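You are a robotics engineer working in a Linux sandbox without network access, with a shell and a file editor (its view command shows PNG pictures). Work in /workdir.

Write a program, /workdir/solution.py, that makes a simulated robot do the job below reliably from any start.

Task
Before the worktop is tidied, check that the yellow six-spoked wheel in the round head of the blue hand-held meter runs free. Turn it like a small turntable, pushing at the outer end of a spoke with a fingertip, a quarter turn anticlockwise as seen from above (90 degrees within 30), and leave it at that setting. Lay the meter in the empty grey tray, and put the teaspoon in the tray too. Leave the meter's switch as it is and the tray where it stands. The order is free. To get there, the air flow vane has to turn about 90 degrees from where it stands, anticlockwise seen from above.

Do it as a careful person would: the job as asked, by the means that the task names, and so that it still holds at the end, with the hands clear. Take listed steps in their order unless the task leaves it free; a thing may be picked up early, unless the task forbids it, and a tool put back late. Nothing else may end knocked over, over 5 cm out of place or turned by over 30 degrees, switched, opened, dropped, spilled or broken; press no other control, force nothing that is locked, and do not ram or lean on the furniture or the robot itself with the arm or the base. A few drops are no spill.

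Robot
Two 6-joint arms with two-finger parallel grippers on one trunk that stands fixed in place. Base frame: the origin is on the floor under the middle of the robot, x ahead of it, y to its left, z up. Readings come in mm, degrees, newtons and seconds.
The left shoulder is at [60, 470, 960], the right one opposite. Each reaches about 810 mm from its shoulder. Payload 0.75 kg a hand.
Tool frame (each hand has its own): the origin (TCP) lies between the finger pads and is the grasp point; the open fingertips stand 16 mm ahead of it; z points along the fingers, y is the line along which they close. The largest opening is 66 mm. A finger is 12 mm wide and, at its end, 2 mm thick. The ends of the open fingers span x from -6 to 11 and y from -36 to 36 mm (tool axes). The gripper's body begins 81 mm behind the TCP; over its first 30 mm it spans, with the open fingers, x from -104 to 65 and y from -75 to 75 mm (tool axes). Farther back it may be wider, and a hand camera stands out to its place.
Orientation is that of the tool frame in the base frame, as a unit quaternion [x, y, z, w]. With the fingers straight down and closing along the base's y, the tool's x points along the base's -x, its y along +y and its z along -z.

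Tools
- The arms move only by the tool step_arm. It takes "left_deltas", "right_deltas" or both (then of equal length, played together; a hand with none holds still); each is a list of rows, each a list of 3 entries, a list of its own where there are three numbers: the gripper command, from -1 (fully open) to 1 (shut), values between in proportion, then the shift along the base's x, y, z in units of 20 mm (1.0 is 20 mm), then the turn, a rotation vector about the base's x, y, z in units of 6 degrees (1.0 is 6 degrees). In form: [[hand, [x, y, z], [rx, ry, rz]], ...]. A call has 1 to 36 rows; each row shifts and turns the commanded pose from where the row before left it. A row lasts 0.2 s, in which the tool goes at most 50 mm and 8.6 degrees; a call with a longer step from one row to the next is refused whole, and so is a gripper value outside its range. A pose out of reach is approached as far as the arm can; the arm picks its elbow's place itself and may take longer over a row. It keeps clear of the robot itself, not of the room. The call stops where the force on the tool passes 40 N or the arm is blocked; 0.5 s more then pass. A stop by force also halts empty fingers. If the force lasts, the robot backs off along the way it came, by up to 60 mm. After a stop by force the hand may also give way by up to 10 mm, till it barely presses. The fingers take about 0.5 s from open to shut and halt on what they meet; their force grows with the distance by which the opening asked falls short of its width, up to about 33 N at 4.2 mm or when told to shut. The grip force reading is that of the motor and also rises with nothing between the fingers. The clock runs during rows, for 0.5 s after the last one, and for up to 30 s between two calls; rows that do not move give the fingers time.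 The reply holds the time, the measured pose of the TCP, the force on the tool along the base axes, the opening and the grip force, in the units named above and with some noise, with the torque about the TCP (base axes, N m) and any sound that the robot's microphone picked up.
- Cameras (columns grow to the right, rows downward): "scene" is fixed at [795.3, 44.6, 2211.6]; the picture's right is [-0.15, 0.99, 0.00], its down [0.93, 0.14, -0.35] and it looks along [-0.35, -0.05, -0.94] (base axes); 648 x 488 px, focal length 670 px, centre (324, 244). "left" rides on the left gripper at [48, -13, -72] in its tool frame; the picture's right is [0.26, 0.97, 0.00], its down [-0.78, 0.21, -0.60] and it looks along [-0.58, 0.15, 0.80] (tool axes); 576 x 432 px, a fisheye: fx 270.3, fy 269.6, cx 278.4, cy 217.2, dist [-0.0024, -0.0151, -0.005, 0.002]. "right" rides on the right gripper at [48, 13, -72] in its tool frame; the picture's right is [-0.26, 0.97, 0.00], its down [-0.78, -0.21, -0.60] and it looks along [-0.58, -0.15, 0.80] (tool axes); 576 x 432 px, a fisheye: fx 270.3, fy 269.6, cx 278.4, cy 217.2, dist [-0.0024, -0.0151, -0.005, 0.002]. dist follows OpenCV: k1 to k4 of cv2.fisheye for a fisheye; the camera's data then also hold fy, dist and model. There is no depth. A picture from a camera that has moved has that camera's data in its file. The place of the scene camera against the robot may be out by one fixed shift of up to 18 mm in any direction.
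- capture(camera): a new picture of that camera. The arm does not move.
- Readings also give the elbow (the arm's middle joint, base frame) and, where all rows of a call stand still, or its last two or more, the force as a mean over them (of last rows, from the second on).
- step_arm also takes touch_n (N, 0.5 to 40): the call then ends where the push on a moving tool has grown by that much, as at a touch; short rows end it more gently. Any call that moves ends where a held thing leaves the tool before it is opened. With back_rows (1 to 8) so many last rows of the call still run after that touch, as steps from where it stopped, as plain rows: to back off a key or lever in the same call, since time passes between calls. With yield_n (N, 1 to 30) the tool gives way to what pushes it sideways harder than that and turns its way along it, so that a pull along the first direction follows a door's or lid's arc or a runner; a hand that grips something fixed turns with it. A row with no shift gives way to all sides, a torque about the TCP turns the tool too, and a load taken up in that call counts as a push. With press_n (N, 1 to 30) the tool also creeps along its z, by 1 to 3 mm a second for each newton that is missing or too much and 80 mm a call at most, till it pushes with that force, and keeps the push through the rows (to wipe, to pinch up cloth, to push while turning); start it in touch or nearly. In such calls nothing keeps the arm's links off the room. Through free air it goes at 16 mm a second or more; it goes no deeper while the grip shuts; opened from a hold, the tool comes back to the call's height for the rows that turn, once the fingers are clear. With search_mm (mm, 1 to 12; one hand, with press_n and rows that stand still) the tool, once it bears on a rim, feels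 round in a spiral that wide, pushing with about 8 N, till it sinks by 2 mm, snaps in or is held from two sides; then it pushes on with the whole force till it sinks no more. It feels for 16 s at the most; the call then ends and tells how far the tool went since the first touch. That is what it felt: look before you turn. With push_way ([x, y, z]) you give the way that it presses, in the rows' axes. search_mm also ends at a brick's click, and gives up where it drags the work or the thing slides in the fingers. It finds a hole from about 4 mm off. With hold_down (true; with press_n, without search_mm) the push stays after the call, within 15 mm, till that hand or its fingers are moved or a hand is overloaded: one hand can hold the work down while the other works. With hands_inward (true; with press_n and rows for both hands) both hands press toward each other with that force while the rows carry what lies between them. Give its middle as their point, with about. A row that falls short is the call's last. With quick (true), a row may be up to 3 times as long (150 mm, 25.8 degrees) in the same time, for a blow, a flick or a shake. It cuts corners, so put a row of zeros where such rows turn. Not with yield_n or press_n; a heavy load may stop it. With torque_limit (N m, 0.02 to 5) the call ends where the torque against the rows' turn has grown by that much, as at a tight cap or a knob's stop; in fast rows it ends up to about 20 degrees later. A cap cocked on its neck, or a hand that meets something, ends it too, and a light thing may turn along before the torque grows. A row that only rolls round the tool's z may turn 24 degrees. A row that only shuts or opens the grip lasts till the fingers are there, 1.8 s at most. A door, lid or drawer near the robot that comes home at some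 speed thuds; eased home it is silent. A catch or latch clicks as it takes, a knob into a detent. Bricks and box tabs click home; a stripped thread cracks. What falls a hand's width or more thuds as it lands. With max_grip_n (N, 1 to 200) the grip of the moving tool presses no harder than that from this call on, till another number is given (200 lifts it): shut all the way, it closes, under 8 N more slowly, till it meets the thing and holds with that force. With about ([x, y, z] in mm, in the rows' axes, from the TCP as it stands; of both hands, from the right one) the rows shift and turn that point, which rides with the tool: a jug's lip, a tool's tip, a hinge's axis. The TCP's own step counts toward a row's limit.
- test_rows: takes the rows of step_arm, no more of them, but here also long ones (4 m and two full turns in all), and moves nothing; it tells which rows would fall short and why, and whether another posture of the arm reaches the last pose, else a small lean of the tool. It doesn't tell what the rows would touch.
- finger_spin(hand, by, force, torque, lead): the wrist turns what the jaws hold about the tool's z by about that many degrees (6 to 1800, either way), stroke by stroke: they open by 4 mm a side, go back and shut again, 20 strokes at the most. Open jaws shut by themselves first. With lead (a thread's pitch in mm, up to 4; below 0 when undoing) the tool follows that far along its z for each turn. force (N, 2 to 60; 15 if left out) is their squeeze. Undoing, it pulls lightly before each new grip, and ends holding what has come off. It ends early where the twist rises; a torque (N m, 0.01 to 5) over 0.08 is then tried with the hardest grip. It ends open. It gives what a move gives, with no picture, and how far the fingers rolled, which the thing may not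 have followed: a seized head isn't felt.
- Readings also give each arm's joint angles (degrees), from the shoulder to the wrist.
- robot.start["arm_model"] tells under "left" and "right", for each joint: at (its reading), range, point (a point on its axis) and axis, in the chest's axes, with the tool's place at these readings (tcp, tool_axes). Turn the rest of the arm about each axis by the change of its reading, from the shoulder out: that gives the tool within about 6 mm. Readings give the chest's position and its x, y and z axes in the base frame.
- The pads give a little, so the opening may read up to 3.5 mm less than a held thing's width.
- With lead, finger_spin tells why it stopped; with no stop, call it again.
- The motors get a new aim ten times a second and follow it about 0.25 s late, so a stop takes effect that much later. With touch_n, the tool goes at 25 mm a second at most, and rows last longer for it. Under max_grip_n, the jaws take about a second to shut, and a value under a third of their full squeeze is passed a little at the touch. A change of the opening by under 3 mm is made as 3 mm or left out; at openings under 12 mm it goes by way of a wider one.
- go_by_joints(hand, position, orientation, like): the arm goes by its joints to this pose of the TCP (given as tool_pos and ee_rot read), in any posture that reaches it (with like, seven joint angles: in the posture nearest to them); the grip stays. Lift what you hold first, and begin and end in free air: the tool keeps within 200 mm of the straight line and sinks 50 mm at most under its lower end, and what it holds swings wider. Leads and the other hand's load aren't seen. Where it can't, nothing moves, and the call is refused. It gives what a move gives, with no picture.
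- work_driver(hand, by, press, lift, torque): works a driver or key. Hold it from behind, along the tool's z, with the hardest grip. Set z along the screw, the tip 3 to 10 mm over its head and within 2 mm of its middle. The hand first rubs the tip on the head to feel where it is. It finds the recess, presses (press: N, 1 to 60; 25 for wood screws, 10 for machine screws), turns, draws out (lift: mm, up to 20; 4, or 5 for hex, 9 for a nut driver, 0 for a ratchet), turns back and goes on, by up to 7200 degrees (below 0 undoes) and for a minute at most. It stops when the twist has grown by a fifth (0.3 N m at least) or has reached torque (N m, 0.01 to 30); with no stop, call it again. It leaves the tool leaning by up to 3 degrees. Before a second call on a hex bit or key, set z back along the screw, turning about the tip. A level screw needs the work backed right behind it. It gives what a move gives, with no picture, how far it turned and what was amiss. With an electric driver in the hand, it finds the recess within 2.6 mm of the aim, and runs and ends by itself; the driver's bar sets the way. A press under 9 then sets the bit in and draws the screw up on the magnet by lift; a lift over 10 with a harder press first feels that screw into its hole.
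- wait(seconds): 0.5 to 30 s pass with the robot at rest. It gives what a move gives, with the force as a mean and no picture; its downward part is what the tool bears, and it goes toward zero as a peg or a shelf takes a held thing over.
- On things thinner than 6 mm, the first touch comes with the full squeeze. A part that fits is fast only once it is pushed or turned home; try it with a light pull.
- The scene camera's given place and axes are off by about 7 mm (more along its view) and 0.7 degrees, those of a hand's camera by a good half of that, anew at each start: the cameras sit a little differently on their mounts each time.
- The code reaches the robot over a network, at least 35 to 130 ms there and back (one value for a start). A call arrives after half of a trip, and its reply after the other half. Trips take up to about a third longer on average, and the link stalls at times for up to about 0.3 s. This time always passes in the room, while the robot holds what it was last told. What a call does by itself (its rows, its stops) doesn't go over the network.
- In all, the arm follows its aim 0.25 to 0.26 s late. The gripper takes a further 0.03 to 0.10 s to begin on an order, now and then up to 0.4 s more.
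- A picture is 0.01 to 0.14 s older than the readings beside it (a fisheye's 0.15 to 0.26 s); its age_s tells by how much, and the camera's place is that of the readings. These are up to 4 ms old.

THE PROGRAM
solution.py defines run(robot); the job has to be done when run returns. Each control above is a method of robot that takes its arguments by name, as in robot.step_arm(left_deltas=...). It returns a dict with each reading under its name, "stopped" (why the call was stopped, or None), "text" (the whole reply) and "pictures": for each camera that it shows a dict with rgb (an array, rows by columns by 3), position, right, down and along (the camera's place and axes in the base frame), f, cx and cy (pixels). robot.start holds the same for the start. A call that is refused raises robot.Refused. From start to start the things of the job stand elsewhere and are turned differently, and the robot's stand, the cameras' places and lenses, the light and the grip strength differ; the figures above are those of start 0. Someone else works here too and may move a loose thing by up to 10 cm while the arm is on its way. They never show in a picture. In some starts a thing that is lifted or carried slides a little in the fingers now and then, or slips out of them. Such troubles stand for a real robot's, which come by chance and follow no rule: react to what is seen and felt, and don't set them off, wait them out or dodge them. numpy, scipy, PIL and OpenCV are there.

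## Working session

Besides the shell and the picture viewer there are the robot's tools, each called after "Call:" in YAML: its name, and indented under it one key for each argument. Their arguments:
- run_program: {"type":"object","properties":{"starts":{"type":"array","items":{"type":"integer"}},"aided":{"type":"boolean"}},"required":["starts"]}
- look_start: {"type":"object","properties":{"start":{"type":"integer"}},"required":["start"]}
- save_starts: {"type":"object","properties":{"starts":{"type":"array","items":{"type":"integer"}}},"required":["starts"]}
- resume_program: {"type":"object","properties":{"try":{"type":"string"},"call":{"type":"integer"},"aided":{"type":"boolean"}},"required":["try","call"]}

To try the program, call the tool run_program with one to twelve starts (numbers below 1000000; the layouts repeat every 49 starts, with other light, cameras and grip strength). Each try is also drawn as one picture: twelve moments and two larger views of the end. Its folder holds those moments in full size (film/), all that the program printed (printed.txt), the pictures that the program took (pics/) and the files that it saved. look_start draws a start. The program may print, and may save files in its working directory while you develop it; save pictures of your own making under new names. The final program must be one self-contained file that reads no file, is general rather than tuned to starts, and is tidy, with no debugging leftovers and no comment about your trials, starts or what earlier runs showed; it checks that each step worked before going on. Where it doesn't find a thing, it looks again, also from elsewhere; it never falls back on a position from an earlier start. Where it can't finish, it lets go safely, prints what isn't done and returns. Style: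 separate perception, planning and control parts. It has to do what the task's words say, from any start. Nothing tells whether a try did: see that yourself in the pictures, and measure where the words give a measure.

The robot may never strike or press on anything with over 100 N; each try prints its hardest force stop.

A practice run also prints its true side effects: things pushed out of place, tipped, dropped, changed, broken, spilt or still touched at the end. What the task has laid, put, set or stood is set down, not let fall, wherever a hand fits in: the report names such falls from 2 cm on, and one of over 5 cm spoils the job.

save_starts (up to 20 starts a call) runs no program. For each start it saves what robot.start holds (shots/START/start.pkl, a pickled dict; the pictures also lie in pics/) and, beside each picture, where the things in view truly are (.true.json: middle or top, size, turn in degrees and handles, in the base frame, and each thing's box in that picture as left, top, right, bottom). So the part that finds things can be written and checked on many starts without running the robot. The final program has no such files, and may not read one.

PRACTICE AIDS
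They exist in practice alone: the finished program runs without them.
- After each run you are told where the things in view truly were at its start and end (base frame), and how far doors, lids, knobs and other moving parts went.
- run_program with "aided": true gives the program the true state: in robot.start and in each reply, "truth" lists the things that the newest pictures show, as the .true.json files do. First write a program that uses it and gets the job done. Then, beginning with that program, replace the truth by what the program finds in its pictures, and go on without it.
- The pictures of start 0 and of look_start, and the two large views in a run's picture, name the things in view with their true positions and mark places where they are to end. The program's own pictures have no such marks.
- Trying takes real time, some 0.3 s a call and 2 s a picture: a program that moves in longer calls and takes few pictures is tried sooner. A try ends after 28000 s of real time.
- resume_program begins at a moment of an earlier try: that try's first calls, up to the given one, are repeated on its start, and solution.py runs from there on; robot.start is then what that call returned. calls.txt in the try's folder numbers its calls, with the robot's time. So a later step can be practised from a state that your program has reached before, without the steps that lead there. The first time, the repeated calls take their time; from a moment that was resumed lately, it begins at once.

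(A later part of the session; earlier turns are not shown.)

```bash
cd /workdir && cat src/h_job.py
```

```text
Held = namedtuple("Held", "shape hold origin")


class Job:
    """The steps of the job, each of which looks whether it worked."""

    ROUGH, CLOSE, TRACKED = (30, 6, 12), (6, 2, 3), (3, 1, 1)

    def __init__(self, robot):
        self.robot = robot
        self.arms = {side: Arm(robot, side) for side in ("left", "right")}
        self.kinematics = {side: arm.kinematics for side, arm in self.arms.items()}
        self.world, self.wheel = World(), Wheel()
        self.scene_shift, self.meter_by_hand = np.zeros(3), None
        self.misses, self.failed_carries, self.stops_made = defaultdict(list), defaultdict(list), Counter()
        self.meter, self.held, self.laid_at = METER, None, {}
        self.stowed, self.fallen = set(), set()

    # ---- Looking ----

    def survey(self):
        """Park the hands, and find the things with the scene camera. What a hand's camera has seen
        lying in the tray is left as it is."""
        self.park()
        view, poses = View(self.robot.capture(camera="scene")["pictures"]["scene"]), self.world.poses
        view.camera = pose(self.scene_shift) @ view.camera
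        settled = self.stowed and self.stowed | {TRAY}
        for shape in (shape for shape in (self.meter, SPOON, TRAY) if shape not in settled):
            around = (poses if shape in (TRAY, TOPPLED) else self.laid_at).get(shape)
            frame = search_for(shape, view, self.false_places(shape), around)
            if frame is not None:
                poses[shape] = self.align_scene(view, frame) if shape is METER else frame
        if TRAY not in poses:
            self.search_by_hand(TRAY)
        self.world.map_worktop(view)

    def align_scene(self, view, meter):
        """Shift the scene camera so that it agrees with the hands' last sight of the meter."""
        by_hand, self.meter_by_hand = self.meter_by_hand, None
        if by_hand is None or distance(meter, by_hand) > 45:
            return meter
        shift = (by_hand - meter)[:3, 3] * [1, 1, 0]
        self.scene_shift += shift
        view.camera = pose(shift) @ view.camera
        return pose(shift) @ meter

    def false_places(self, shape):
        """Places where a thing seemed to be, but a close look has missed it more than once."""
        return [place for place in self.misses[shape] if (distance(np.array(self.misses[shape]), place) < 35).sum() > 1]

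    def search_by_hand(self, shape):
        """Look for a thing in the tray, and from one place after another above the worktop."""
        def views():
            for arm in self.arms.values() if shape is not TRAY else ():
                yield self.inspect(TRAY, self.use(arm.side)), self.world.poses[TRAY]
            for point in grid((420, 560), (0, 220, -220, 440, -440), [WORKTOP_Z]):
                arm = self.nearest_arm(point)
                arm.move(arm.kinematics.lookout(point, LOOKOUT_HEIGHT + 50))
                yield arm.look(), None

        for view, tray in views():
            around = self.laid_at.get(shape) if tray is None else tray
            frame = search_for(shape, self.without_meter(view, shape), self.false_places(shape), around, tray)
            if frame is not None:
                self.world.poses[shape] = frame
                return
        raise Trouble("the %s is nowhere to be seen" % shape.name)

    def without_meter(self, view, shape):
        """The meter's edges could pass for the spoon, and are left out when that is sought."""
        if shape is SPOON and self.meter in self.stowed:
            view.hide_thing(self.meter, self.world.poses[self.meter])
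        return view

    def observe(self, arm, view, shape, spread):
        """Measure a lying thing near where it is thought to be. Returns whether it is there."""
        tray = self.world.tray_under(shape)
        sighting = measure(shape, view, self.world.poses[shape], spread, tray)
        if sighting is None:
            return False
        frame, height = sighting.pose, WORKTOP_Z + (0 if tray is None else TRAY_FLOOR)
        if shape in (METER, TRAY) and tilt_of(frame) < 9 and abs(frame[2, 3] - height) < 18:
            frame = arm.level(view, frame, height)
        self.world.update(shape, frame)
        self.stowed.discard(shape)
        if shape is not TRAY and self.world.in_tray(shape) and tilt_of(frame) < 9:
            self.stowed.add(shape)
        if shape is METER:
            self.meter_by_hand = frame
        if sighting.spoke is not None:
            self.wheel.note(sighting.spoke)
        return True

    def inspect(self, shape, arm=None):
        """Measure a thing from above with a hand's camera, also if it has been moved meanwhile."""
        if shape not in self.world.poses:
            self.search_by_hand(shape)
        expected = self.world.poses[shape]
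        arm = arm or self.nearest_arm(expected[:3, 3])
        for height in (LOOKOUT_HEIGHT, LOOKOUT_HEIGHT - 25):
            arm.move(arm.kinematics.lookout(self.world.poses[shape][:3, 3], height))
            view = self.without_meter(arm.look(), shape)
            if self.observe(arm, view, shape, self.ROUGH):
                return view
            frame = search_for(shape, view, (), expected, self.world.tray_under(shape))
            self.world.poses[shape] = expected if frame is None else frame
        frame = self.world.poses.pop(shape)
        self.stowed -= set(GRIPS) if shape is TRAY else {shape}
        if shape is self.meter and self.find_fallen_meter(arm, view, flat_pose(*frame[:2, 3], yaw_of(frame))):
            if shape is not self.meter:
                raise Trouble("the meter has rolled over")
            return view
        self.misses[shape].append(expected)
        raise Trouble("the %s is not where it seemed to be" % shape.name)

    def find_fallen_meter(self, arm, view, near):
        """Look whether the meter leans on something near a pose, or lies on its side there."""
        sightings = [measure(METER, view, guess, self.ROUGH) for guess in propped_up(METER, near)]
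        best = max(filter(None, sightings), key=lambda sighting: sighting.share, default=None)
        frame = search_for(TOPPLED, view, (), near) if best is None else best.pose
        self.meter = TOPPLED if best is None and frame is not None else METER
        if frame is not None:
            self.world.poses[self.meter] = frame
        return frame is not None and self.observe(arm, view, self.meter, self.CLOSE)

    def check_tray(self, arm):
        """Look into the tray, and note what lies properly in it."""
        view = self.inspect(TRAY, arm)
        for shape in (self.meter, SPOON):
            self.stowed.discard(shape)
            if self.world.in_tray(shape) and self.observe(arm, view, shape, self.ROUGH):
                view.hide_thing(shape, self.world.poses[shape])

    # ---- Moving ----

    def park(self):
        for arm in self.arms.values():
            arm.park()

    def use(self, side):
        """An arm to work with; the other is put out of its way."""
        for arm in self.arms.values():
            if arm.side != side:
                arm.park()
        return self.arms[side]

    def nearest_arm(self, point):
        return self.use(min(self.arms, key=lambda side: np.linalg.norm(self.kinematics[side].shoulder - point)))

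    def approach(self, arm, shape, target, spread, tolerance, planned):
        """Go to the pose that target() gives for a thing's pose, and look and correct till it is met."""
        for _ in range(4):
            arm.move(target(self.world.poses[shape]), 120 if spread is self.ROUGH else 50)
            if not self.observe(arm, arm.look(), shape, spread):
                raise Trouble("the %s was lost from sight" % shape.name)
            frame = self.world.poses[shape]
            if distance(frame, planned) > 30 or abs(wrap(yaw_of(frame) - yaw_of(planned))) > 15:
                raise Trouble("the %s has been moved" % shape.name)
            miss = (arm.tool - arm.kinematics.within_reach(target(frame)))[:3, 3]
            if np.linalg.norm(miss * [1, 1, 0.4]) < tolerance:
                return
        if np.linalg.norm(miss * [1, 1, 0.4]) > 2.5 * tolerance:
            raise Trouble("the hand does not get to its place over the %s" % shape.name)

    # ---- The wheel ----

    def read_wheel(self):
        self.inspect(self.meter)
        if self.wheel.first is None or self.meter is TOPPLED:
            raise Trouble("the wheel's spokes cannot be made out")

    def turn_wheel(self):
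        self.read_wheel()
        planned = self.world.poses[METER]
        stroke = plan_stroke(self.world, self.kinematics, self.wheel.spoke, self.wheel.lacking)
        arm = self.use(stroke.side)

        def above(height):
            return lambda meter: meter @ stroke.tool(stroke.start, height, min(arm.opening, PUSH_OPENING + 2))

        self.approach(arm, METER, above(80), self.ROUGH, 20, planned)
        arm.set_opening(PUSH_OPENING)
        self.approach(arm, METER, above(30), self.CLOSE, 4, planned)
        self.approach(arm, METER, above(14), self.TRACKED, 1.5, planned)
        self.approach(arm, METER, above(6), self.TRACKED, 1.5, planned)
        lacking = self.wheel.lacking
        self.push_round(arm, stroke)
        for height in (6, 20):
            arm.creep(raised(arm.tool, height))
            self.track_wheel(arm, stroke.way * COASTING)
        arm.rise(FREE_HEIGHT)
        arm.set_opening(FULL_OPENING)
        self.inspect(METER, arm)
        if abs(self.wheel.lacking) > abs(lacking) - 8:
            raise Trouble("the wheel did not follow the fingertip")

    def track_wheel(self, arm, expected):
        """Look at the wheel, which is expected to have turned by about this much, and again for as long
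        as it may be spinning. Returns whether it was seen."""
        for looks in range(12):
            sighting = measure(METER, arm.look(), self.world.poses[METER], self.TRACKED)
            if sighting is None or sighting.spoke is None:
                return looks > 0
            self.world.update(METER, sighting.pose)
            change = self.wheel.note(sighting.spoke, expected)
            if abs(change) < 2 or (looks == 0 and abs(change - expected) < 8):
                break
            expected = np.clip(change / 2, -15, 15)
        return True

    def push_round(self, arm, stroke):
        """Set the fingertip between two spokes and take it round, looking after each short step."""
        way, angle, depth = stroke.way, stroke.start, 0.0
        unseen, turned = 0.0, self.wheel.turned
        while True:
            arm.creep(self.world.poses[METER] @ stroke.tool(angle, depth, arm.opening))
            if self.track_wheel(arm, way * max(COASTING, 0.75 * unseen)):
                unseen = 0.0
            slip = way * (angle - stroke.start - (self.wheel.turned - turned))
            step = min(PUSH_STEP, way * self.wheel.lacking - unseen - 4, way * (stroke.end - angle) + 10)
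            if step < 3 or unseen > 1.5 * PUSH_STEP or slip > 45:
                return
            tip = apply(inverse(self.world.poses[METER]) @ arm.tool, stroke.tip(arm.opening)) - HUB
            depth = max(-0.5 if stroke.pitch else -1.5, min(tip[2] - 1.2, 0.5))
            angle, unseen = angle + way * step, unseen + step

    # ---- Carrying ----

    def stow(self, shape):
        """Take a thing to the tray, or as far as one arm can bring it. What has fallen into the tray
        is laid anew."""
        fallen = shape in self.fallen
        self.fallen.discard(shape)
        self.inspect(shape)
        if shape in self.stowed and not fallen:
            return
        if self.meter not in self.world.poses:
            raise Trouble("the meter might be in the way")
        goals = goal_places(self.world, self.kinematics, shape)
        failed = self.failed_carries[shape]
        carry = plan_carry(self.world, self.kinematics, shape, goals, failed, self.stops_made[shape])
        failed.append(carry)
        arm, to_tray = self.use(carry.side), self.world.over_tray(carry.place[:3, 3])
        from_tray = inverse(self.world.poses[TRAY])
        if to_tray:
            self.check_tray(arm)
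            if shape is not SPOON:
                self.rehearse(arm, shape, from_tray @ carry.place @ carry.hold)
        self.pick(arm, shape, carry.hold)
        if to_tray:
            place = self.carry_to_tray(arm, from_tray @ carry.place, (from_tray @ goals[0], goals[1]))
        else:
            place = carry.place
            self.carry_to(arm, place)
        self.set_down(arm, place)
        failed.clear()
        if to_tray:
            self.check_tray(arm)
        else:
            self.stops_made[shape] += 1
            self.inspect(shape, arm)

    def rehearse(self, arm, shape, tool):
        """Measure the tray from above a tool pose in its frame. The arm's errors change with its posture,
        and the tray will be hidden when the hand comes there with the thing."""
        tool = arm.kinematics.leaned(self.world.poses[TRAY] @ tool, GRIPS[shape].release.lean)
        arm.move(arm.kinematics.tipped(raised(tool, CARRY_HEIGHT + 30)))
        view = arm.look()
        if not self.observe(arm, view, TRAY, self.CLOSE):
            self.observe(arm, view, TRAY, self.ROUGH)

    def pick(self, arm, shape, hold):
        grip, planned = GRIPS[shape], self.world.poses[shape]

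        def above(height):
            return lambda thing: pose(height * thing[:3, 2]) @ arm.kinematics.leaned(thing @ hold, grip.take.lean)

        def drawn_back(thing):
            return arm.kinematics.tipped(above(34)(thing) @ pose([0, 0, -55]))

        self.approach(arm, shape, drawn_back, self.ROUGH, 15, planned)
        arm.set_opening(grip.take.opening)
        height, tolerance = {METER: (34, 2), TOPPLED: (42, 3), SPOON: (34, 3)}[shape]
        self.approach(arm, shape, above(height), self.CLOSE, tolerance, planned)
        thing = self.world.poses[shape]
        if shape is SPOON:
            self.touch_down(arm, above(0)(thing))
        elif arm.lower(above(-1)(thing)) and distance(arm.tool, thing @ hold) > 7:
            raise Trouble("the fingers met something on their way round the meter")
        arm.set_opening(0, 6)
        self.held = Held(shape, hold, self.world.poses.pop(shape))
        self.stowed.discard(shape)
        self.laid_at.pop(shape, None)
        self.check_hold(arm)

    def check_hold(self, arm):
        """Make sure that the thing is in the hand, and see how it sits there. Returns the picture."""
        shape, hold, _ = self.held
        view = arm.look()
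        if not GRIPS[shape].held[0] < arm.opening < GRIPS[shape].held[1]:
            raise Trouble("the %s is not in the fingers" % shape.name)
        if shape is METER:
            guess = arm.tool @ inverse(hold)
            sighting = measure(shape, view, guess, (4, 4, 3)) or measure(shape, view, guess, (12, 12, 4))
            if sighting is not None:
                self.held = self.held._replace(hold=inverse(sighting.pose) @ arm.tool)
                if sighting.spoke is not None:
                    self.wheel.note(sighting.spoke)
        view.hide_thing(shape, arm.tool @ inverse(self.held.hold))
        return view

    def carry_to(self, arm, place):
        """Lift the held thing and bring it above a place."""
        shape, hold, _ = self.held
        thing = arm.tool @ inverse(hold)
        start, end = (flat_pose(*frame[:2, 3], yaw_of(frame), WORKTOP_Z + CARRY_HEIGHT) for frame in (thing, place))
        path = carry_path(self.world, arm.kinematics, shape, hold, start, end)
        if thing[2, 3] < start[2, 3] - 10 or path[0, 2, 3] > arm.tool[2, 3] + 10:
            lift = raised(start @ hold, max(path[0, 2, 3] - (start @ hold)[2, 3], 0))
            arm.move(arm.kinematics.tipped(arm.kinematics.leaned(lift, GRIPS[shape].release.lean)), 60)
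            self.check_hold(arm)
            path = carry_path(self.world, arm.kinematics, shape, self.held.hold, start, end)
        for piece in np.array_split(path, 1 + len(path) // 8):  # The arm sags as it reaches out.
            arm.follow(piece)

    def carry_to_tray(self, arm, place, goals):
        """Bring the held thing above a place in the tray, given in the tray's frame like the other
        goals. Returns the place for it that the last look shows best."""
        shape = self.held.shape
        for attempt in range(4):
            self.carry_to(arm, self.world.poses[TRAY] @ place)
            self.observe(arm, self.check_hold(arm), TRAY, self.CLOSE)
            tray, hold = self.world.poses[TRAY], self.held.hold
            goal = best_goal(self.world, arm.kinematics, shape, hold, (tray @ goals[0], goals[1]), tray @ place)
            place = inverse(tray) @ goal
            miss = (arm.tool - goal @ hold)[:2, 3]
            askew = wrap(yaw_of(arm.tool @ inverse(hold)) - yaw_of(goal))
            if np.hypot(*miss) < 4 + 2 * attempt and abs(askew) < 4 + attempt:
                break
        return goal

    def touch_down(self, arm, target):
        """Lower the hand till it touches, which it should do near a pose."""
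        for _ in range(2):  # A joint that reverses can stall the hand for a moment.
            if not (arm.lower(raised(target, 14)) or arm.lower(raised(target, -24), 5.5)):
                raise Trouble("the hand found no surface")
            if arm.tool[2, 3] < target[2, 3] + 14:
                return
        raise Trouble("the hand met something too soon")

    def set_down(self, arm, place):
        shape, hold, _ = self.held
        release = GRIPS[shape].release
        self.touch_down(arm, arm.kinematics.leaned(place @ hold, release.lean))
        if shape is SPOON:
            arm.move(raised(arm.tool, 4), 20)  # Fingertips that open on the tray's floor drag it along.
        arm.set_opening(release.opening, 5)
        self.held = None
        self.world.poses[shape] = self.laid_at[shape] = place
        arm.move(arm.kinematics.tipped(raised(arm.tool, CARRY_HEIGHT)), 50)
        arm.rise(FREE_HEIGHT)
        arm.set_opening(FULL_OPENING)

    def let_go(self):
        """After trouble: lay down what a hand still holds, note where it has lost a thing, and take
        the hands up."""
        for arm in self.arms.values():
            if self.held is not None and arm.grip == 1 and arm.opening > GRIPS[self.held.shape].held[0]:
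                try:
                    self.carry_to(arm, self.held.origin)
                    self.set_down(arm, self.held.origin)
                except Trouble:
                    arm.lower(raised(arm.tool, WORKTOP_Z - arm.tool[2, 3]))
                    arm.set_opening(arm.opening + 10)
            elif self.held is not None and arm.grip == 1:
                thing = arm.tool @ inverse(self.held.hold)
                self.world.poses[self.held.shape] = flat_pose(*thing[:2, 3], yaw_of(thing))
                self.fallen.add(self.held.shape)
            arm.rise(FREE_HEIGHT)
        self.held = None

    # ---- The whole job ----

    def steps_left(self):
        """What is still to do, as {what is not done: the step that does it}."""
        steps = {}
        if self.wheel.first is None:
            steps["the wheel is not looked at"] = self.read_wheel
        elif abs(self.wheel.lacking) > WHEEL_TOLERANCE - (4 if self.world.in_tray(METER) else 8):
            steps["the wheel is not at a quarter turn"] = self.turn_wheel
        for shape in (self.meter, SPOON):
            if shape not in self.stowed - self.fallen:
                steps["the %s is not in the tray" % shape.name] = partial(self.stow, shape)
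        return steps


def run(robot):
    job, failures = Job(robot), Counter()
    troubles = Trouble, robot.Refused, LookupError, ValueError
    for _ in range(MOST_ROUNDS):
        task = "the things are not found"
        try:
            job.let_go()
            job.survey()
            steps = job.steps_left()
            task = next((name for name in steps if failures[name] < MOST_FAILURES), None)
            if task is None:
                break
            steps[task]()
        except troubles as trouble:
            print("Trouble: %s." % trouble)
            failures[task] += 1
            if failures["the things are not found"] >= MOST_FAILURES:
                break
    try:
        job.let_go()
        job.park()
    except troubles as trouble:
        print("The hands are not clear: %s." % trouble)
    for name in job.steps_left():
        print("Not done: %s." % name)
```

```bash
cd /workdir && cat src/a_head.py src/c_meter.py
```

```text
"""Turn the air flow meter's wheel a quarter turn, then lay the meter and the teaspoon in the tray.

Lengths are in mm and angles in degrees. A pose is a 4 x 4 matrix, or a stack of them. The frame of
a thing has its origin under the thing's middle on the surface it lies on, x along its length, z up.
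"""
import copy
import itertools
from collections import Counter, defaultdict, namedtuple
from functools import cached_property, partial, reduce

import cv2
import numpy as np
from scipy import ndimage
from scipy.spatial.transform import Rotation

# ======================================================================================
# Shapes and sizes
# ======================================================================================

WORKTOP_Z = 915.0
WORK_X, WORK_Y = (200.0, 760.0), (-680.0, 680.0)
WHEEL_TURN, WHEEL_TOLERANCE = 90.0, 30.0

# A thing is made of boxes (x from, x to, y from, y to, top). The meter's x points to its round
# head, the spoon's to its bowl.
Shape = namedtuple("Shape", "name boxes")
BODY, HEAD, SWITCH = (-89, 33, -27, 27, 28), (33, 89, -28, 28, 19.6), (-72, -46, -9, 9, 52)
METER = Shape("meter", (BODY, HEAD, SWITCH))
TOPPLED = Shape("toppled meter", ((-89, 89, -28, 28, 56),))
SPOON = Shape("teaspoon", ((-70, 25, -4.5, 4.5, 14), (25, 70, -14.5, 14.5, 12)))
TRAY = Shape("tray", ((-110, 110, 75, 80, 40), (-110, 110, -80, -75, 40),
                      (105, 110, -80, 80, 40), (-110, -105, -80, 80, 40)))
TRAY_OUTSIDE, TRAY_INSIDE, TRAY_TOP, TRAY_FLOOR = np.array([110.0, 80.0]), np.array([105.0, 75.0]), 40.0, 3.0
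LEAST_LIKENESS = {METER: 0.33, TOPPLED: 0.4, SPOON: 0.35, TRAY: 0.3}

DISPLAY_X, DISPLAY_HALF_WIDTH = (-13.6, 12.6), 21.5
HUB = np.array([61.0, 0.0, 10.6])
RING_INNER, RING_OUTER, RING_TOP = 23.7, 27.8, 19.6
SPOKE_LENGTH, SPOKE_HALF_WIDTH, SPOKE_PITCH = 20.1, 3.65, 60.0
BOWL, BOWL_HALF = np.array([47.5, 0.0, 8.0]), np.array([22.5, 14.5, 0.0])

# Hand, in the tool frame. A finger is a wedge that ends in a thin edge along x.
FULL_OPENING = 66.0
TIP_Z, TIP_X, TIP_INSET = 16.0, (-0.7, 8.7), 0.6
CAMERA_MOUNT = {
    "left": ([48.2, -12.9, -71.6], [0.256, 0.9667, 0.0], [-0.577, 0.153, 0.8023]),
    "right": ([48.3, 12.9, -71.8], [-0.256, 0.9667, 0.0], [-0.577, -0.153, 0.8023]),
}

# How a thing is held: where along it, with the fingertips how high and at which slants to keep off a
# wall; the opening and the greatest sideways lean for reach when taking it and when letting go; and
# the openings that mean it is in the hand.
Grip = namedtuple("Grip", "along tip_height slants take release held")
Handling = namedtuple("Handling", "opening lean")
GRIPS = {METER: Grip((-8, -22, 6), 7.0, [], Handling(FULL_OPENING, 7.0), Handling(63.0, 14.0), (48.0, 60.0)),
         TOPPLED: Grip((0,), 20.0, [], Handling(FULL_OPENING, 7.0), Handling(48.0, 14.0), (20.0, 40.0)),
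         SPOON: Grip((-15, -30), 0.0, [18, -18], Handling(30.0, 10.0), Handling(20.0, 26.0), (0.5, 12.0))}
PUSH_OPENING, PUSH_RADIUS, PUSH_STEP = 22.0, 16.0, 12.0
COASTING = 9.0  # The wheel runs on after a push, so it is more often ahead of the fingertip than behind.
CARRY_HEIGHT, CARRY_MARGIN = TRAY_TOP + 14.0, 20.0
CLUTTER_HEIGHT, CLUTTER_MARGIN = 60.0, 28.0

# Near full stretch, the joints' friction reads as a large force that stops the arm.
LEAST_SLACK, GOOD_SLACK = 20.0, 38.0
MOST_BEND, MOST_LEAN, HOVER_TIP = 122.0, 28.0, 9.0
FIRM_TOUCH = 20.0
FREE_HEIGHT, LOOKOUT_HEIGHT = 100.0, 150.0
PARK = np.array([250.0, 560.0, 1130.0])
MOST_ROUNDS, MOST_FAILURES = 40, 12


class Trouble(Exception):
    """A step did not work."""


# ======================================================================================
# Geometry
# ======================================================================================

def pose(position=(0, 0, 0), rotation=np.eye(3)):
    position = np.asarray(position, float)
    result = np.zeros(np.broadcast_shapes(position.shape[:-1], rotation.shape[:-2]) + (4, 4))
    result[..., :3, :3], result[..., :3, 3], result[..., 3, 3] = rotation, position, 1
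    return result


def turn(vector):
    """Rotation matrix of a rotation vector."""
    return Rotation.from_rotvec(np.radians(vector)).as_matrix()


def turn_between(start, end):
    """Rotation vector that takes one pose's axes to another's."""
    return np.degrees(Rotation.from_matrix(end[:3, :3] @ start[:3, :3].T).as_rotvec())


def flat_pose(x, y, yaw, z=WORKTOP_Z):
    return pose(np.stack(np.broadcast_arrays(x, y, z), -1), turn(np.multiply.outer(yaw, [0, 0, 1])))


def yaw_of(frame):
    return np.degrees(np.arctan2(frame[..., 1, 0], frame[..., 0, 0]))


def tilt_of(frame):
    return np.degrees(np.arccos(np.clip(frame[..., 2, 2], -1, 1)))


def apply(frame, points):
    """Points of a frame in the frame outside it; a stack of frames gives a stack of point sets."""
    points = np.asarray(points, float)
    shift = frame[..., None, :3, 3] if frame.ndim > 2 and points.ndim > 1 else frame[..., :3, 3]
    return points @ np.swapaxes(frame[..., :3, :3], -1, -2) + shift


def inverse(frame):
    return np.linalg.inv(frame)


def raised(frame, height):
    return pose([0, 0, height]) @ frame


def nudged(frame, change, about=(0, 0, 0)):
    """The pose shifted by change[:3] and turned by change[3:6] about a point, all in its own axes."""
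    rotation = turn(change[..., 3:6])
    return frame @ pose(change[..., :3] + np.asarray(about) - rotation @ about, rotation)


def distance(first, second):
    return np.linalg.norm(first[..., :3, 3] - second[..., :3, 3], axis=-1)


def heading(angle):
    angle = np.radians(angle)
    return np.stack([np.cos(angle), np.sin(angle), np.zeros_like(angle)], -1)


def wrap(angle, period=360.0):
    return (angle + period / 2) % period - period / 2


def unit(vectors):
    return vectors / np.maximum(np.linalg.norm(vectors, axis=-1, keepdims=True), 1e-9)


def ramp(values, zero, one):
    return np.clip((values - zero) / (one - zero), 0, 1)


def grid(*axes):
    return np.array(list(itertools.product(*axes)), float)


def border(x0, x1, y0, y1, heights, spacing):
    """Points round a rectangle, at each of the heights."""
    xs, ys = (np.linspace(low, high, int(np.ceil((high - low) / spacing)) + 1) for low, high in ((x0, x1), (y0, y1)))
    return np.r_[grid(xs, (y0, y1), heights), grid((x0, x1), ys, heights)]


def footprint(shape):
    return np.concatenate([border(*box[:4], [0], 14) for box in shape.boxes])


def propped_up(shape, frame):
    """Poses near a level one for a thing that has an end or a side on something."""
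    tilted = nudged(frame, grid([0], [0], [0], (0, 24, -24), (0, 17, -17), [0])[1:])
    return pose(np.outer(WORKTOP_Z - apply(tilted, footprint(shape))[..., 2].min(1), (0, 0, 1))) @ tilted


def finger_corners(height, opening, sign):
    """Corners of a finger's cross-section at a height above its tip, those on its back first."""
    pad = opening / 2 - TIP_INSET
    xs = TIP_X[0] - 0.36 * height, TIP_X[1] + 0.22 * height + 0.5 * max(height - 45, 0)
    ys = pad + 1.5 + 0.35 * min(height, 50), pad + 0.05 * height
    return np.array([[x, sign * y, TIP_Z - height] for y in ys for x in xs])


DISPLAY, SPOKES, RING_INSIDE, RING_OUTSIDE = range(4)


def meter_outline(wheel):
    outline = Outline()
    (x0, x1), half, z = DISPLAY_X, DISPLAY_HALF_WIDTH, BODY[4] + 0.3
    for x, sign in ((x0, -1), (x1, 1)):
        outline.add_line([x, -half, z], [x, half, z], [sign, 0, 0], DISPLAY, 12)
        outline.add_line([x0, sign * half, z], [x1, sign * half, z], [0, sign, 0], DISPLAY, 8)
    for angle in wheel + np.arange(0, 360, SPOKE_PITCH):
        along, across = heading(angle), heading(angle + 90)
        end, half = HUB + SPOKE_LENGTH * along, SPOKE_HALF_WIDTH * across
        for sign in (1, -1):
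            outline.add_line(HUB + 8.5 * along + sign * half, end + sign * half, sign * across, SPOKES, 5)
        outline.add_line(end - 0.8 * half, end + 0.8 * half, along, SPOKES, 3)
    angles = np.arange(0, 360, 7.5)
    middle = np.r_[HUB[:2], RING_TOP]
    outline.add(middle + RING_INNER * heading(angles), heading(angles + 90), -heading(angles), RING_INSIDE)
    outline.add(middle + RING_OUTER * heading(angles), heading(angles + 90), heading(angles), RING_OUTSIDE)
    return outline


class MeterFit:
    """The meter's pose and its wheel's angle (known up to a spoke pitch), fitted to the edges near
    a guess. spread is how far off the guess may be in shift, tilt and yaw."""

    def __init__(self, view, guess, spread):
        self.view = view
        red, green, blue = view.rgb.transpose(2, 0, 1)
        self.channels = [red, (red + green) / 2 - 0.5 * blue, blue, blue - red]
        shift, tilt, yaw = spread
        start, wheel = self.search(guess, shift)
        first = float(np.clip(3 * view.scale(apply(start, HUB)), 3, 7))

        def model(change):
            return meter_outline(wheel + change[6]), nudged(start, change, HUB)

        change, found = fit_outline(view, self.channels, model, self.showing, [shift] * 3 + [tilt, tilt, yaw, 8],
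                                    (first, first, 4, 3, 2, 2), 8)
        outline, self.pose = model(change)
        self.wheel = wheel + change[6]
        self.found = np.bincount(outline.channel[found], minlength=4)
        self.share = found.sum() / max(self.showing(outline, self.pose).sum(), 1)
        self.wheel_seen = self.share > 0.55 and self.found[SPOKES] >= 14
        self.body_seen = self.share > 0.55 and self.found[DISPLAY] >= 14

    def showing(self, outline, frame):
        """Which outline points are hidden neither by the meter itself nor by the fingers."""
        points = outline.points
        rays = apply(inverse(frame), self.view.camera[:3, 3]) - points

        def crossing(z):
            return points + rays * ((z - points[:, 2]) / rays[:, 2])[:, None]

        under_rim = np.linalg.norm(crossing(RING_TOP)[:, :2] - HUB[:2], axis=1) > RING_INNER - 0.8
        above = crossing(BODY[4])
        under_body = (above[:, 0] < BODY[1]) & (np.abs(above[:, 1]) < BODY[3])
        wall_shows = (rays * outline.outward).sum(1) > 0.05 * rays[:, 2]
        hidden = ((outline.channel == SPOKES) & under_rim) | ((outline.channel != DISPLAY) & under_body)
        hidden |= (outline.channel == RING_OUTSIDE) & (wall_shows | (points[:, 0] < HUB[0] - 15))
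        return ~hidden & self.view.sees(apply(frame, points))

    def search(self, guess, shift):
        """The best shift of the guess and the best angle of the wheel."""
        steps = np.linspace(-1.5 * shift, 1.5 * shift, 11)
        frames = guess @ pose(grid(steps, steps, [-shift, 0, shift]))
        best = (-np.inf, guess, 0.0)
        for angle in np.arange(0, SPOKE_PITCH, 7.5):
            outline = meter_outline(angle)
            showing = self.showing(outline, guess)
            if showing.any():
                scores = edge_scores(self.view, self.channels, outline, frames, showing, 40)
                if scores.max() > best[0]:
                    best = (scores.max(), frames[scores.argmax()], angle)
        return best[1:]


class TrayFit:
    """The tray's pose, fitted to the edges near a guess. Where neither end shows, the guess stands
    for its place lengthwise."""

    def __init__(self, view, guess):
        self.view = view
        greyness = 100 * cv2.GaussianBlur(np.clip(view.tint, -0.15, 0.5), (0, 0), 0.8)
        darkness = -30 * np.log(view.shade + 0.1)
        self.channels = [greyness, darkness, greyness + darkness]
        fits = [self.fit(guess @ pose(shift)) for shift in grid((0, -12, 12), (0, -12, 12), [3])]
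        self.share, self.pose, self.found = self.fit(max(fits, key=lambda fit: fit[0])[1])
        ends, sides = self.found[::2], self.found[1::2]
        self.seen = self.share > 0.5 and ends.max() >= 5 and sides.max() >= 5
        self.sides_seen = self.share > 0.6 and sides.sum() >= 10
        if ends.max() < 5:
            self.pose = self.pose @ pose(apply(inverse(self.pose), guess[:3, 3]) * [1, 0, 0])

    def fit(self, start):
        """The share of the visible outline that lies on edges, the pose, and the points found on each side."""
        outline, sides = Outline(), []
        for index, (ends, outward, facing) in enumerate(tray_sides(apply(inverse(start), self.view.camera[:3, 3]))):
            for height, channel in ((0, 0), (1, 1)) if facing else ((1, 2),):
                outline.add_line(*(ends * [1, 1, height]), outward, channel, 24)
                sides += [index] * 24

        def showing(_, frame):
            return self.view.sees(apply(frame, outline.points))

        change, found = fit_outline(self.view, self.channels, lambda values: (outline, nudged(start, values)),
                                    showing, [6, 6, 5, 2, 2, 3], (12, 8, 5, 3, 2), 5)
        fitted = nudged(start, change)
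        share = found.sum() / (showing(outline, fitted).sum() + 5)
        return share, fitted, np.bincount(np.array(sides)[found], minlength=4)
```

```bash
cd /workdir && cat src/f_plan.py src/g_arm.py
```

```text
def finger_points(opening, signs=(1, -1)):
    return np.concatenate([finger_corners(height, opening, sign) for height in range(0, 61, 10) for sign in signs])


def hand_points():
    return np.r_[border(-104, 65, -75, 75, [-81], 25), border(35, 65, -35, 35, [-59], 18)]


def gaps(points, obstacles):
    """For each box, how far the points are beside it and how far above it."""
    for (x0, x1, y0, y1, top), frame in obstacles:
        x, y, z = np.moveaxis(apply(inverse(frame), points), -1, 0)
        yield np.hypot(x - np.clip(x, x0, x1), y - np.clip(y, y0, y1)), z - top


def clearance(found_gaps):
    """The least distance within each set of points."""
    return reduce(np.minimum, (np.hypot(beside, np.maximum(above, 0)).min(-1) for beside, above in found_gaps), np.inf)


def ease(world, kinematics, tools, hovers, fingers, obstacles):
    """How well an arm can come down to these tool poses from the ones above them, from 0 to 1."""
    slack = np.minimum(kinematics.slack(tools), kinematics.slack(hovers))
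    scores = np.sqrt(ramp(slack, LEAST_SLACK, GOOD_SLACK) * ramp(np.abs(kinematics.roll(tools)), 160, 145)
                     * ramp(kinematics.bend(hovers), MOST_BEND, MOST_BEND - 4))
    possible = scores > 0
    hand, fingers = apply(tools[possible], hand_points()), apply(tools[possible], fingers)
    scores[possible] *= (ramp(clearance(gaps(fingers, obstacles)), 0, 9) * ramp(clearance(gaps(hand, obstacles)), 2, 13)
                         * (0.3 + 0.7 * ramp(clearance([world.clutter_gap(hand)]), 0, 12)))
    return scores


class Stroke(namedtuple("Stroke", "side finger pitch start end")):
    """A push round the wheel between two angles of the meter's frame. One finger goes inside the
    ring with its pad outward, leaning so that a corner of its tip drops between two spokes."""

    @property
    def way(self):
        return np.sign(self.end - self.start)

    def tip(self, opening):
        return np.array([np.interp(self.pitch, (-1, 1), TIP_X), -self.finger * (opening / 2 - TIP_INSET), TIP_Z])

    def tool(self, angle, height, opening=PUSH_OPENING):
        """The tool's pose in the meter's frame, with the tip at a height above the spokes."""
        axes = hand_down(angle + 90 * self.finger, self.pitch)
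        return pose(HUB + PUSH_RADIUS * heading(angle) + [0, 0, height] - axes @ self.tip(opening), axes)


def plan_stroke(world, kinematics, spoke, wanted):
    """The best stroke for turning the wheel by about this much, given the angle of a spoke."""
    meter, way = world.poses[METER], np.sign(wanted)
    obstacles = world.obstacles(METER) + [(BODY, meter), (SWITCH, meter)]
    leans = {22: 1.0, 15: 0.8, 0: 0.4, -15: 0.2, -25: 0.2}
    sweeps = np.linspace(0, wanted + 8 * way, 12)
    best = (0, None)
    for side, finger, lean, gap in itertools.product(kinematics, (-1, 1), leans, range(6)):
        start = wrap(spoke + SPOKE_PITCH * (gap + 0.5) + 5 * way * np.sign(lean))
        stroke = Stroke(side, finger, finger * way * lean, start, start)
        tools = meter @ stroke.tool(start + sweeps, 0)
        other_finger = finger_points(PUSH_OPENING, [finger])
        scores = ease(world, kinematics[side], tools, raised(tools, 30), other_finger, obstacles)
        scores = leans[lean] * np.minimum.accumulate(scores) * np.linspace(0, 1, len(sweeps)) ** 1.5
        scores[np.abs(sweeps) < 20] = 0
        if scores.max() > best[0]:
            best = scores.max(), stroke._replace(end=start + sweeps[scores.argmax()])
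    if best[1] is None:
        raise Trouble("no fingertip can get at the wheel")
    return best[1]


def grasps(shape):
    """Tool poses in a thing's frame for holding it, and how good a hold each gives."""
    grip = GRIPS[shape]
    along, flip, pitch, slant = np.array([*grid(grip.along, (0, 180), (0, 12, -12, 20, -20, 27, -27, 34), [0]),
                                          *grid(grip.along, (0, 180), (0, 20, -20), grip.slants)]).T
    axes = turn(np.outer(slant, (1, 0, 0))) @ hand_down(flip, pitch)
    tips = apply(pose(rotation=axes), finger_corners(0, 0, 1))
    tools = pose(np.c_[np.outer(along, (1, 0)) - tips[..., :2].mean(1), grip.tip_height - tips[..., 2].min(1)], axes)
    above_it = clearance(gaps(apply(tools, hand_points()), [(box, np.eye(4)) for box in shape.boxes]))
    return tools, (ramp(above_it, 3, 12) * (1 - (pitch / 90) ** 2) * (1 - np.abs(slant) / 25)
                   * (1 - np.abs(along - grip.along[0]) / 150))


def tray_places(world, shape):
    """Poses for a thing on the tray's floor, and how good each is."""
    xs = (0, 20, -20) if shape is SPOON else (0, 4, -4)
    x, y, flip, yaw = grid(xs, np.arange(-54, 55, 6), (0, 180), (0, 8, -8, 16, -16, 24, -24)).T
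    places = world.poses[TRAY] @ flat_pose(x, y, flip + yaw, TRAY_FLOOR)
    outline = apply(places, footprint(shape))
    merit = (world.over_tray(outline).all(1) * ramp(clearance(gaps(outline, world.obstacles(shape))), 4, 14)
             * (1 - np.abs(yaw) / 200) * (1 - np.abs(x) / 200))
    return places[merit > 0], merit[merit > 0]


def worktop_places(world, shape):
    """Free poses for a thing on the worktop, and how good each is."""
    places = flat_pose(*grid(np.arange(280, 600, 25), np.arange(-400, 401, 25), np.arange(0, 360, 20)).T)
    outline = apply(places, footprint(shape))
    merit = (~world.over_tray(outline).any(1) * ramp(clearance(gaps(outline, world.obstacles(shape))), 12, 25)
             * ramp(world.at(world.room, outline).min(1), 35, 55)
             * ramp(world.at(world.footing, outline).min(1), 0, 15))
    return places[merit > 0], merit[merit > 0]


def ease_of_holding(world, kinematics, shape, tools, handling):
    """ease() for taking or letting go of a thing with the tool at these poses; leaning counts against it."""
    leaned = kinematics.leaned(tools, handling.lean)
    hovers = kinematics.tipped(raised(leaned, CARRY_HEIGHT))
    lean = np.degrees(np.arcsin(np.abs(leaned[..., 2, 1])))
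    return (ease(world, kinematics, leaned, hovers, finger_points(handling.opening), world.obstacles(shape))
            * (1 - 0.4 * ramp(lean, 0, handling.lean)) * (lean < MOST_LEAN))


def room_for_spoon(world, kinematics, meter_places):
    """How well the spoon can go into the tray beside the meter at each of these places."""
    tray_only = copy.copy(world)
    tray_only.poses = {TRAY: world.poses[TRAY]}
    (places, merit), (holds, hold_merit) = tray_places(tray_only, SPOON), grasps(SPOON)
    release, rooms = GRIPS[SPOON].release, []
    for arm in kinematics.values():
        scores = merit[:, None] * hold_merit * ease_of_holding(tray_only, arm, SPOON, places[:, None] @ holds, release)
        best, usable = scores.max(1), scores.any(1)
        tools = arm.leaned(places @ holds[scores.argmax(1)], release.lean)
        points = np.concatenate([apply(places, footprint(SPOON)), apply(tools, finger_points(release.opening))], 1)
        if SPOON in world.poses and arm.slack(world.poses[SPOON] @ holds).max() < GOOD_SLACK:
            best *= 0.4
        rooms_left = (clearance(gaps(points[usable], [(box, place) for box in METER.boxes])) for place in meter_places)
        rooms.append([(best[usable] * ramp(left, 3, 13)).max(initial=0) for left in rooms_left])
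    return np.max(rooms, 0)


def goal_places(world, kinematics, shape):
    places, merit = tray_places(world, shape)
    if shape is not SPOON and not world.in_tray(SPOON):
        merit = merit * (0.01 + room_for_spoon(world, kinematics, places))
    return places, merit


Carry = namedtuple("Carry", "score side hold place")


def plan_carry(world, kinematics, shape, goals, failed=(), stops_made=0):
    """The best way to take a thing to one of the goals, or else to a place on the worktop from
    which a second carry gets it there. The holds of failed carries count for less."""
    holds, hold_merit = grasps(shape)
    grip = GRIPS[shape]

    def eases(places, handling, merit=np.ones(1)):
        batches = np.array_split(places[:, None] @ holds, 1 + len(places) // 200)
        return merit[:, None] * np.array([np.concatenate([ease_of_holding(world, arm, shape, tools, handling)
                                                          for tools in batches]) for arm in kinematics.values()])

    def best(scores, places):
        side, place, hold = np.unravel_index(scores.argmax(), scores.shape)
        return Carry(scores.max(), list(kinematics)[side], holds[hold], places[place])

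    if not len(goals[0]):
        raise Trouble("there is no room for the %s" % shape.name)
    pick = eases(world.poses[shape][None], grip.take) * hold_merit
    for carry in failed:
        pick[list(kinematics).index(carry.side), :, np.isclose(holds, carry.hold)[:, :3, :3].all((1, 2))] *= 0.6
    put = eases(goals[0], grip.release, goals[1])
    carry = best(pick * put, goals[0])
    if carry.score < min(0.15 * 0.2 ** stops_made, 0.5 * (put * hold_merit).max()):
        stops, merit = worktop_places(world, shape)
        if len(stops):
            between = eases(stops, grip.take, merit)
            onward = (between * hold_merit * put.max(1, keepdims=True)).max((0, 2))
            carry = max(carry, best(0.5 * pick * between * onward[:, None], stops), key=lambda option: option.score)
    if carry.score <= 0:
        raise Trouble("no arm can take the %s there" % shape.name)
    return carry


def best_goal(world, kinematics, shape, hold, goals, near):
    """The best of the goals near a pose for a thing that is held in this way."""
    places, merit = goals
    away = distance(places, near) + np.abs(wrap(yaw_of(places) - yaw_of(near)))
    scores = ease_of_holding(world, kinematics, shape, places @ hold, GRIPS[shape].release)
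    scores = scores * merit * np.exp(-away / 120)
    if scores.max() <= 0:
        raise Trouble("the %s cannot be laid down as it is held" % shape.name)
    return places[scores.argmax()]


def carry_path(world, kinematics, shape, hold, start, end):
    """Tool poses that take a held thing from one pose to another, just clear of what lies between."""
    tools = kinematics.path(start @ hold, end @ hold, 22)
    tools = kinematics.tipped(kinematics.leaned(tools, GRIPS[shape].release.lean))
    points = apply(tools, np.r_[apply(inverse(hold), footprint(shape)), hand_points()])
    lifts = np.max([np.where(beside < 15, CARRY_MARGIN - above, 0).max(1)
                    for beside, above in [*gaps(points, world.obstacles(shape)), world.clutter_gap(points)]], 0)
    lifts = ndimage.maximum_filter1d(np.maximum(lifts, 0), 3)
    return pose(np.outer(lifts, (0, 0, 1))) @ tools


# ======================================================================================
# Control
# ======================================================================================

class Arm:
    """One arm with its hand and camera.

    Friction lets each joint rest anywhere within a dead band round its command. The arm keeps
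    track of where in that band each joint is (lag, from -1 to 1), and commands each move with the
    band taken up.
    """

    STILL = 0.07
    ROW_SHIFT, ROW_TURN, ROW_TIME, MAX_ROWS = 20.0, 6.0, 0.2, 36
    FAST, SLOW = (48.0, 8.4), (1.0, 2.0)  # The most shift and turn in a row.

    def __init__(self, robot, side):
        self.robot, self.side = robot, side
        self.kinematics = Kinematics(robot.start, side)
        self.mount, self.mount_share = nominal_mount(side), 0.0
        self.lag, self.grip = np.zeros(6), -1.0
        self.read(robot.start)

    @property
    def tool(self):
        return self.kinematics.as_true(self.reading)

    def read(self, reply):
        name = self.side + "_"
        self.reading = pose(reply[name + "tool_pos"], Rotation.from_quat(reply[name + "ee_rot"]).as_matrix())
        rough = np.array(reply[name + "joint angles"])[self.kinematics.moving]
        self.joints = self.kinematics.solve(self.reading, rough)
        self.opening, self.force = reply[name + "finger_gap"], reply[name + "contact_force"]

    def play(self, commands, rests, pace=FAST):
        """Send the steps between these joint commands as rows, and then some rows of rest."""
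        poses, rows = [self.kinematics.forward(joints)[0] for joints in commands], []
        for before, after in zip(poses, poses[1:]):
            shift, rotation = after[:3, 3] - before[:3, 3], turn_between(before, after)
            count = int(max(np.linalg.norm(shift) / pace[0], np.linalg.norm(rotation) / pace[1])) + 1
            rows += [[self.grip, list(shift / count / self.ROW_SHIFT), list(rotation / count / self.ROW_TURN)]] * count
        rows += [[self.grip, [0, 0, 0], [0, 0, 0]]] * rests
        for first in range(0, len(rows), self.MAX_ROWS):
            reply = self.robot.step_arm(**{self.side + "_deltas": rows[first:first + self.MAX_ROWS]})
            self.read(reply)
            if reply["stopped"]:
                self.lag = np.zeros(6)
                raise Trouble(reply["stopped"])

    def joints_for(self, tool, near):
        kinematics = self.kinematics
        return np.clip(kinematics.solve(kinematics.as_read(kinematics.within_reach(tool)), near), *kinematics.limits.T)

    def dead_band(self, tool):
        """Half the width of each joint's dead band, which depends on how far out the arm is."""
        reach = np.hypot(*self.kinematics.wrist(tool)[:2])
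        shoulder, elbow = np.interp(reach, (200, 520), (0.7, 1.44)), np.interp(reach, (280, 490), (0.42, 0.15))
        return np.array([0.14, shoulder, elbow, 0.15, 0.18, 0.12])

    def follow(self, tools):
        """Move through these tool poses, one to a row. Errors grow along the way, so the end of a
        long way outward is taken from new readings."""
        if len(tools) > 7 and self.kinematics.slack(tools[-1]) < 2 * GOOD_SLACK:
            self.pass_through(tools[:-3])
            tools = tools[-3:]
        self.pass_through(tools)

    def pass_through(self, tools, pace=FAST):
        joints = goal = origin = self.joints
        band = self.dead_band(self.tool)
        commands, lag = [joints + self.lag * band], 0.7 * self.lag
        for tool in tools:
            goal, band = self.joints_for(tool, goal), self.dead_band(tool)
            moving = np.abs(goal - joints) > self.STILL
            taken_up = np.where(moving, np.sign(goal - joints), lag)
            origin, lag = np.where(taken_up != lag, joints, origin), taken_up
            if len(commands) == 1:
                commands.append(joints + lag * band)
            joints = np.where(moving, goal, joints)
            commands.append(joints + lag * band)
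        self.play(commands, 1, pace)
        under_way = (np.abs(lag) == 1) & ((self.joints - origin) * lag > 0.2)
        self.lag = np.where(under_way, lag, np.clip((commands[-1] - self.joints) / band, -1, 1))

    def move(self, target, speed=150.0):
        """Move the tool to a pose on a straight line."""
        self.follow(self.kinematics.path(self.tool, target, speed * self.ROW_TIME))

    def creep(self, target):
        """Move to a pose nearby, so slowly that the fingers set nothing spinning."""
        self.pass_through(self.kinematics.path(self.tool, target, 5), self.SLOW)

    def lower(self, target, firmness=11.0):
        """Go down to a pose in short steps. Returns whether the hand stalled on something, that is, fell
        behind by more than firmness; the force readings hold too much friction to tell a light touch."""
        pressed = 0.0
        while self.tool[2, 3] > target[2, 3] + 2.5:
            waypoint = self.kinematics.path(self.tool, target, np.clip(distance(self.tool, target) / 5, 6, 10))[0]
            self.move(waypoint, 30)
            pressed = max(pressed + self.tool[2, 3] - waypoint[2, 3] - 1, 0)
            if pressed > firmness or (pressed > 2 and self.force[2] > FIRM_TOUCH):
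                self.play([self.joints, self.joints_for(raised(self.tool, pressed - 1), self.joints)], 1)
                return True
        return False

    def rise(self, height):
        """Go straight up till the TCP is at least this high above the worktop."""
        lacking = WORKTOP_Z + height - self.tool[2, 3]
        if lacking > 3:
            self.move(raised(self.tool, lacking), 70)

    def park(self):
        sign = np.sign(self.kinematics.shoulder[1])
        target = pose(PARK * [1, sign, 1], hand_down(180 + 25 * sign))
        if distance(self.tool, target) > 40:
            self.rise(FREE_HEIGHT)
            self.grip = -1.0
            self.move(target, 200)

    def set_opening(self, opening, rests=4):
        self.grip = float(np.clip(1 - 2 * opening / FULL_OPENING, -1, 1))
        self.play([], rests)

    def look(self):
        picture = self.robot.capture(camera=self.side)["pictures"][self.side]
        if self.opening > FULL_OPENING - 1 and self.mount_share < 0.97:
            mount, share = measure_mount(picture, self.side)
            if share > max(self.mount_share, 0.6):
                self.mount, self.mount_share = mount, share
        view = View(picture, self.tool @ self.mount)
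        view.hide_fingers(self.tool, self.opening)
        return view

    def level(self, view, seen, height):
        """Correct the readings, and the view, by a thing that lies level at a known height.
        Returns its corrected pose."""
        in_hand = inverse(self.tool) @ seen
        self.kinematics.skew = turn(np.degrees(np.cross(seen[:3, 2], (0, 0, 1)))) @ self.kinematics.skew
        self.kinematics.sag[2] += height - (self.tool @ in_hand)[2, 3]
        view.camera = self.tool @ self.mount
        return self.tool @ in_hand
```

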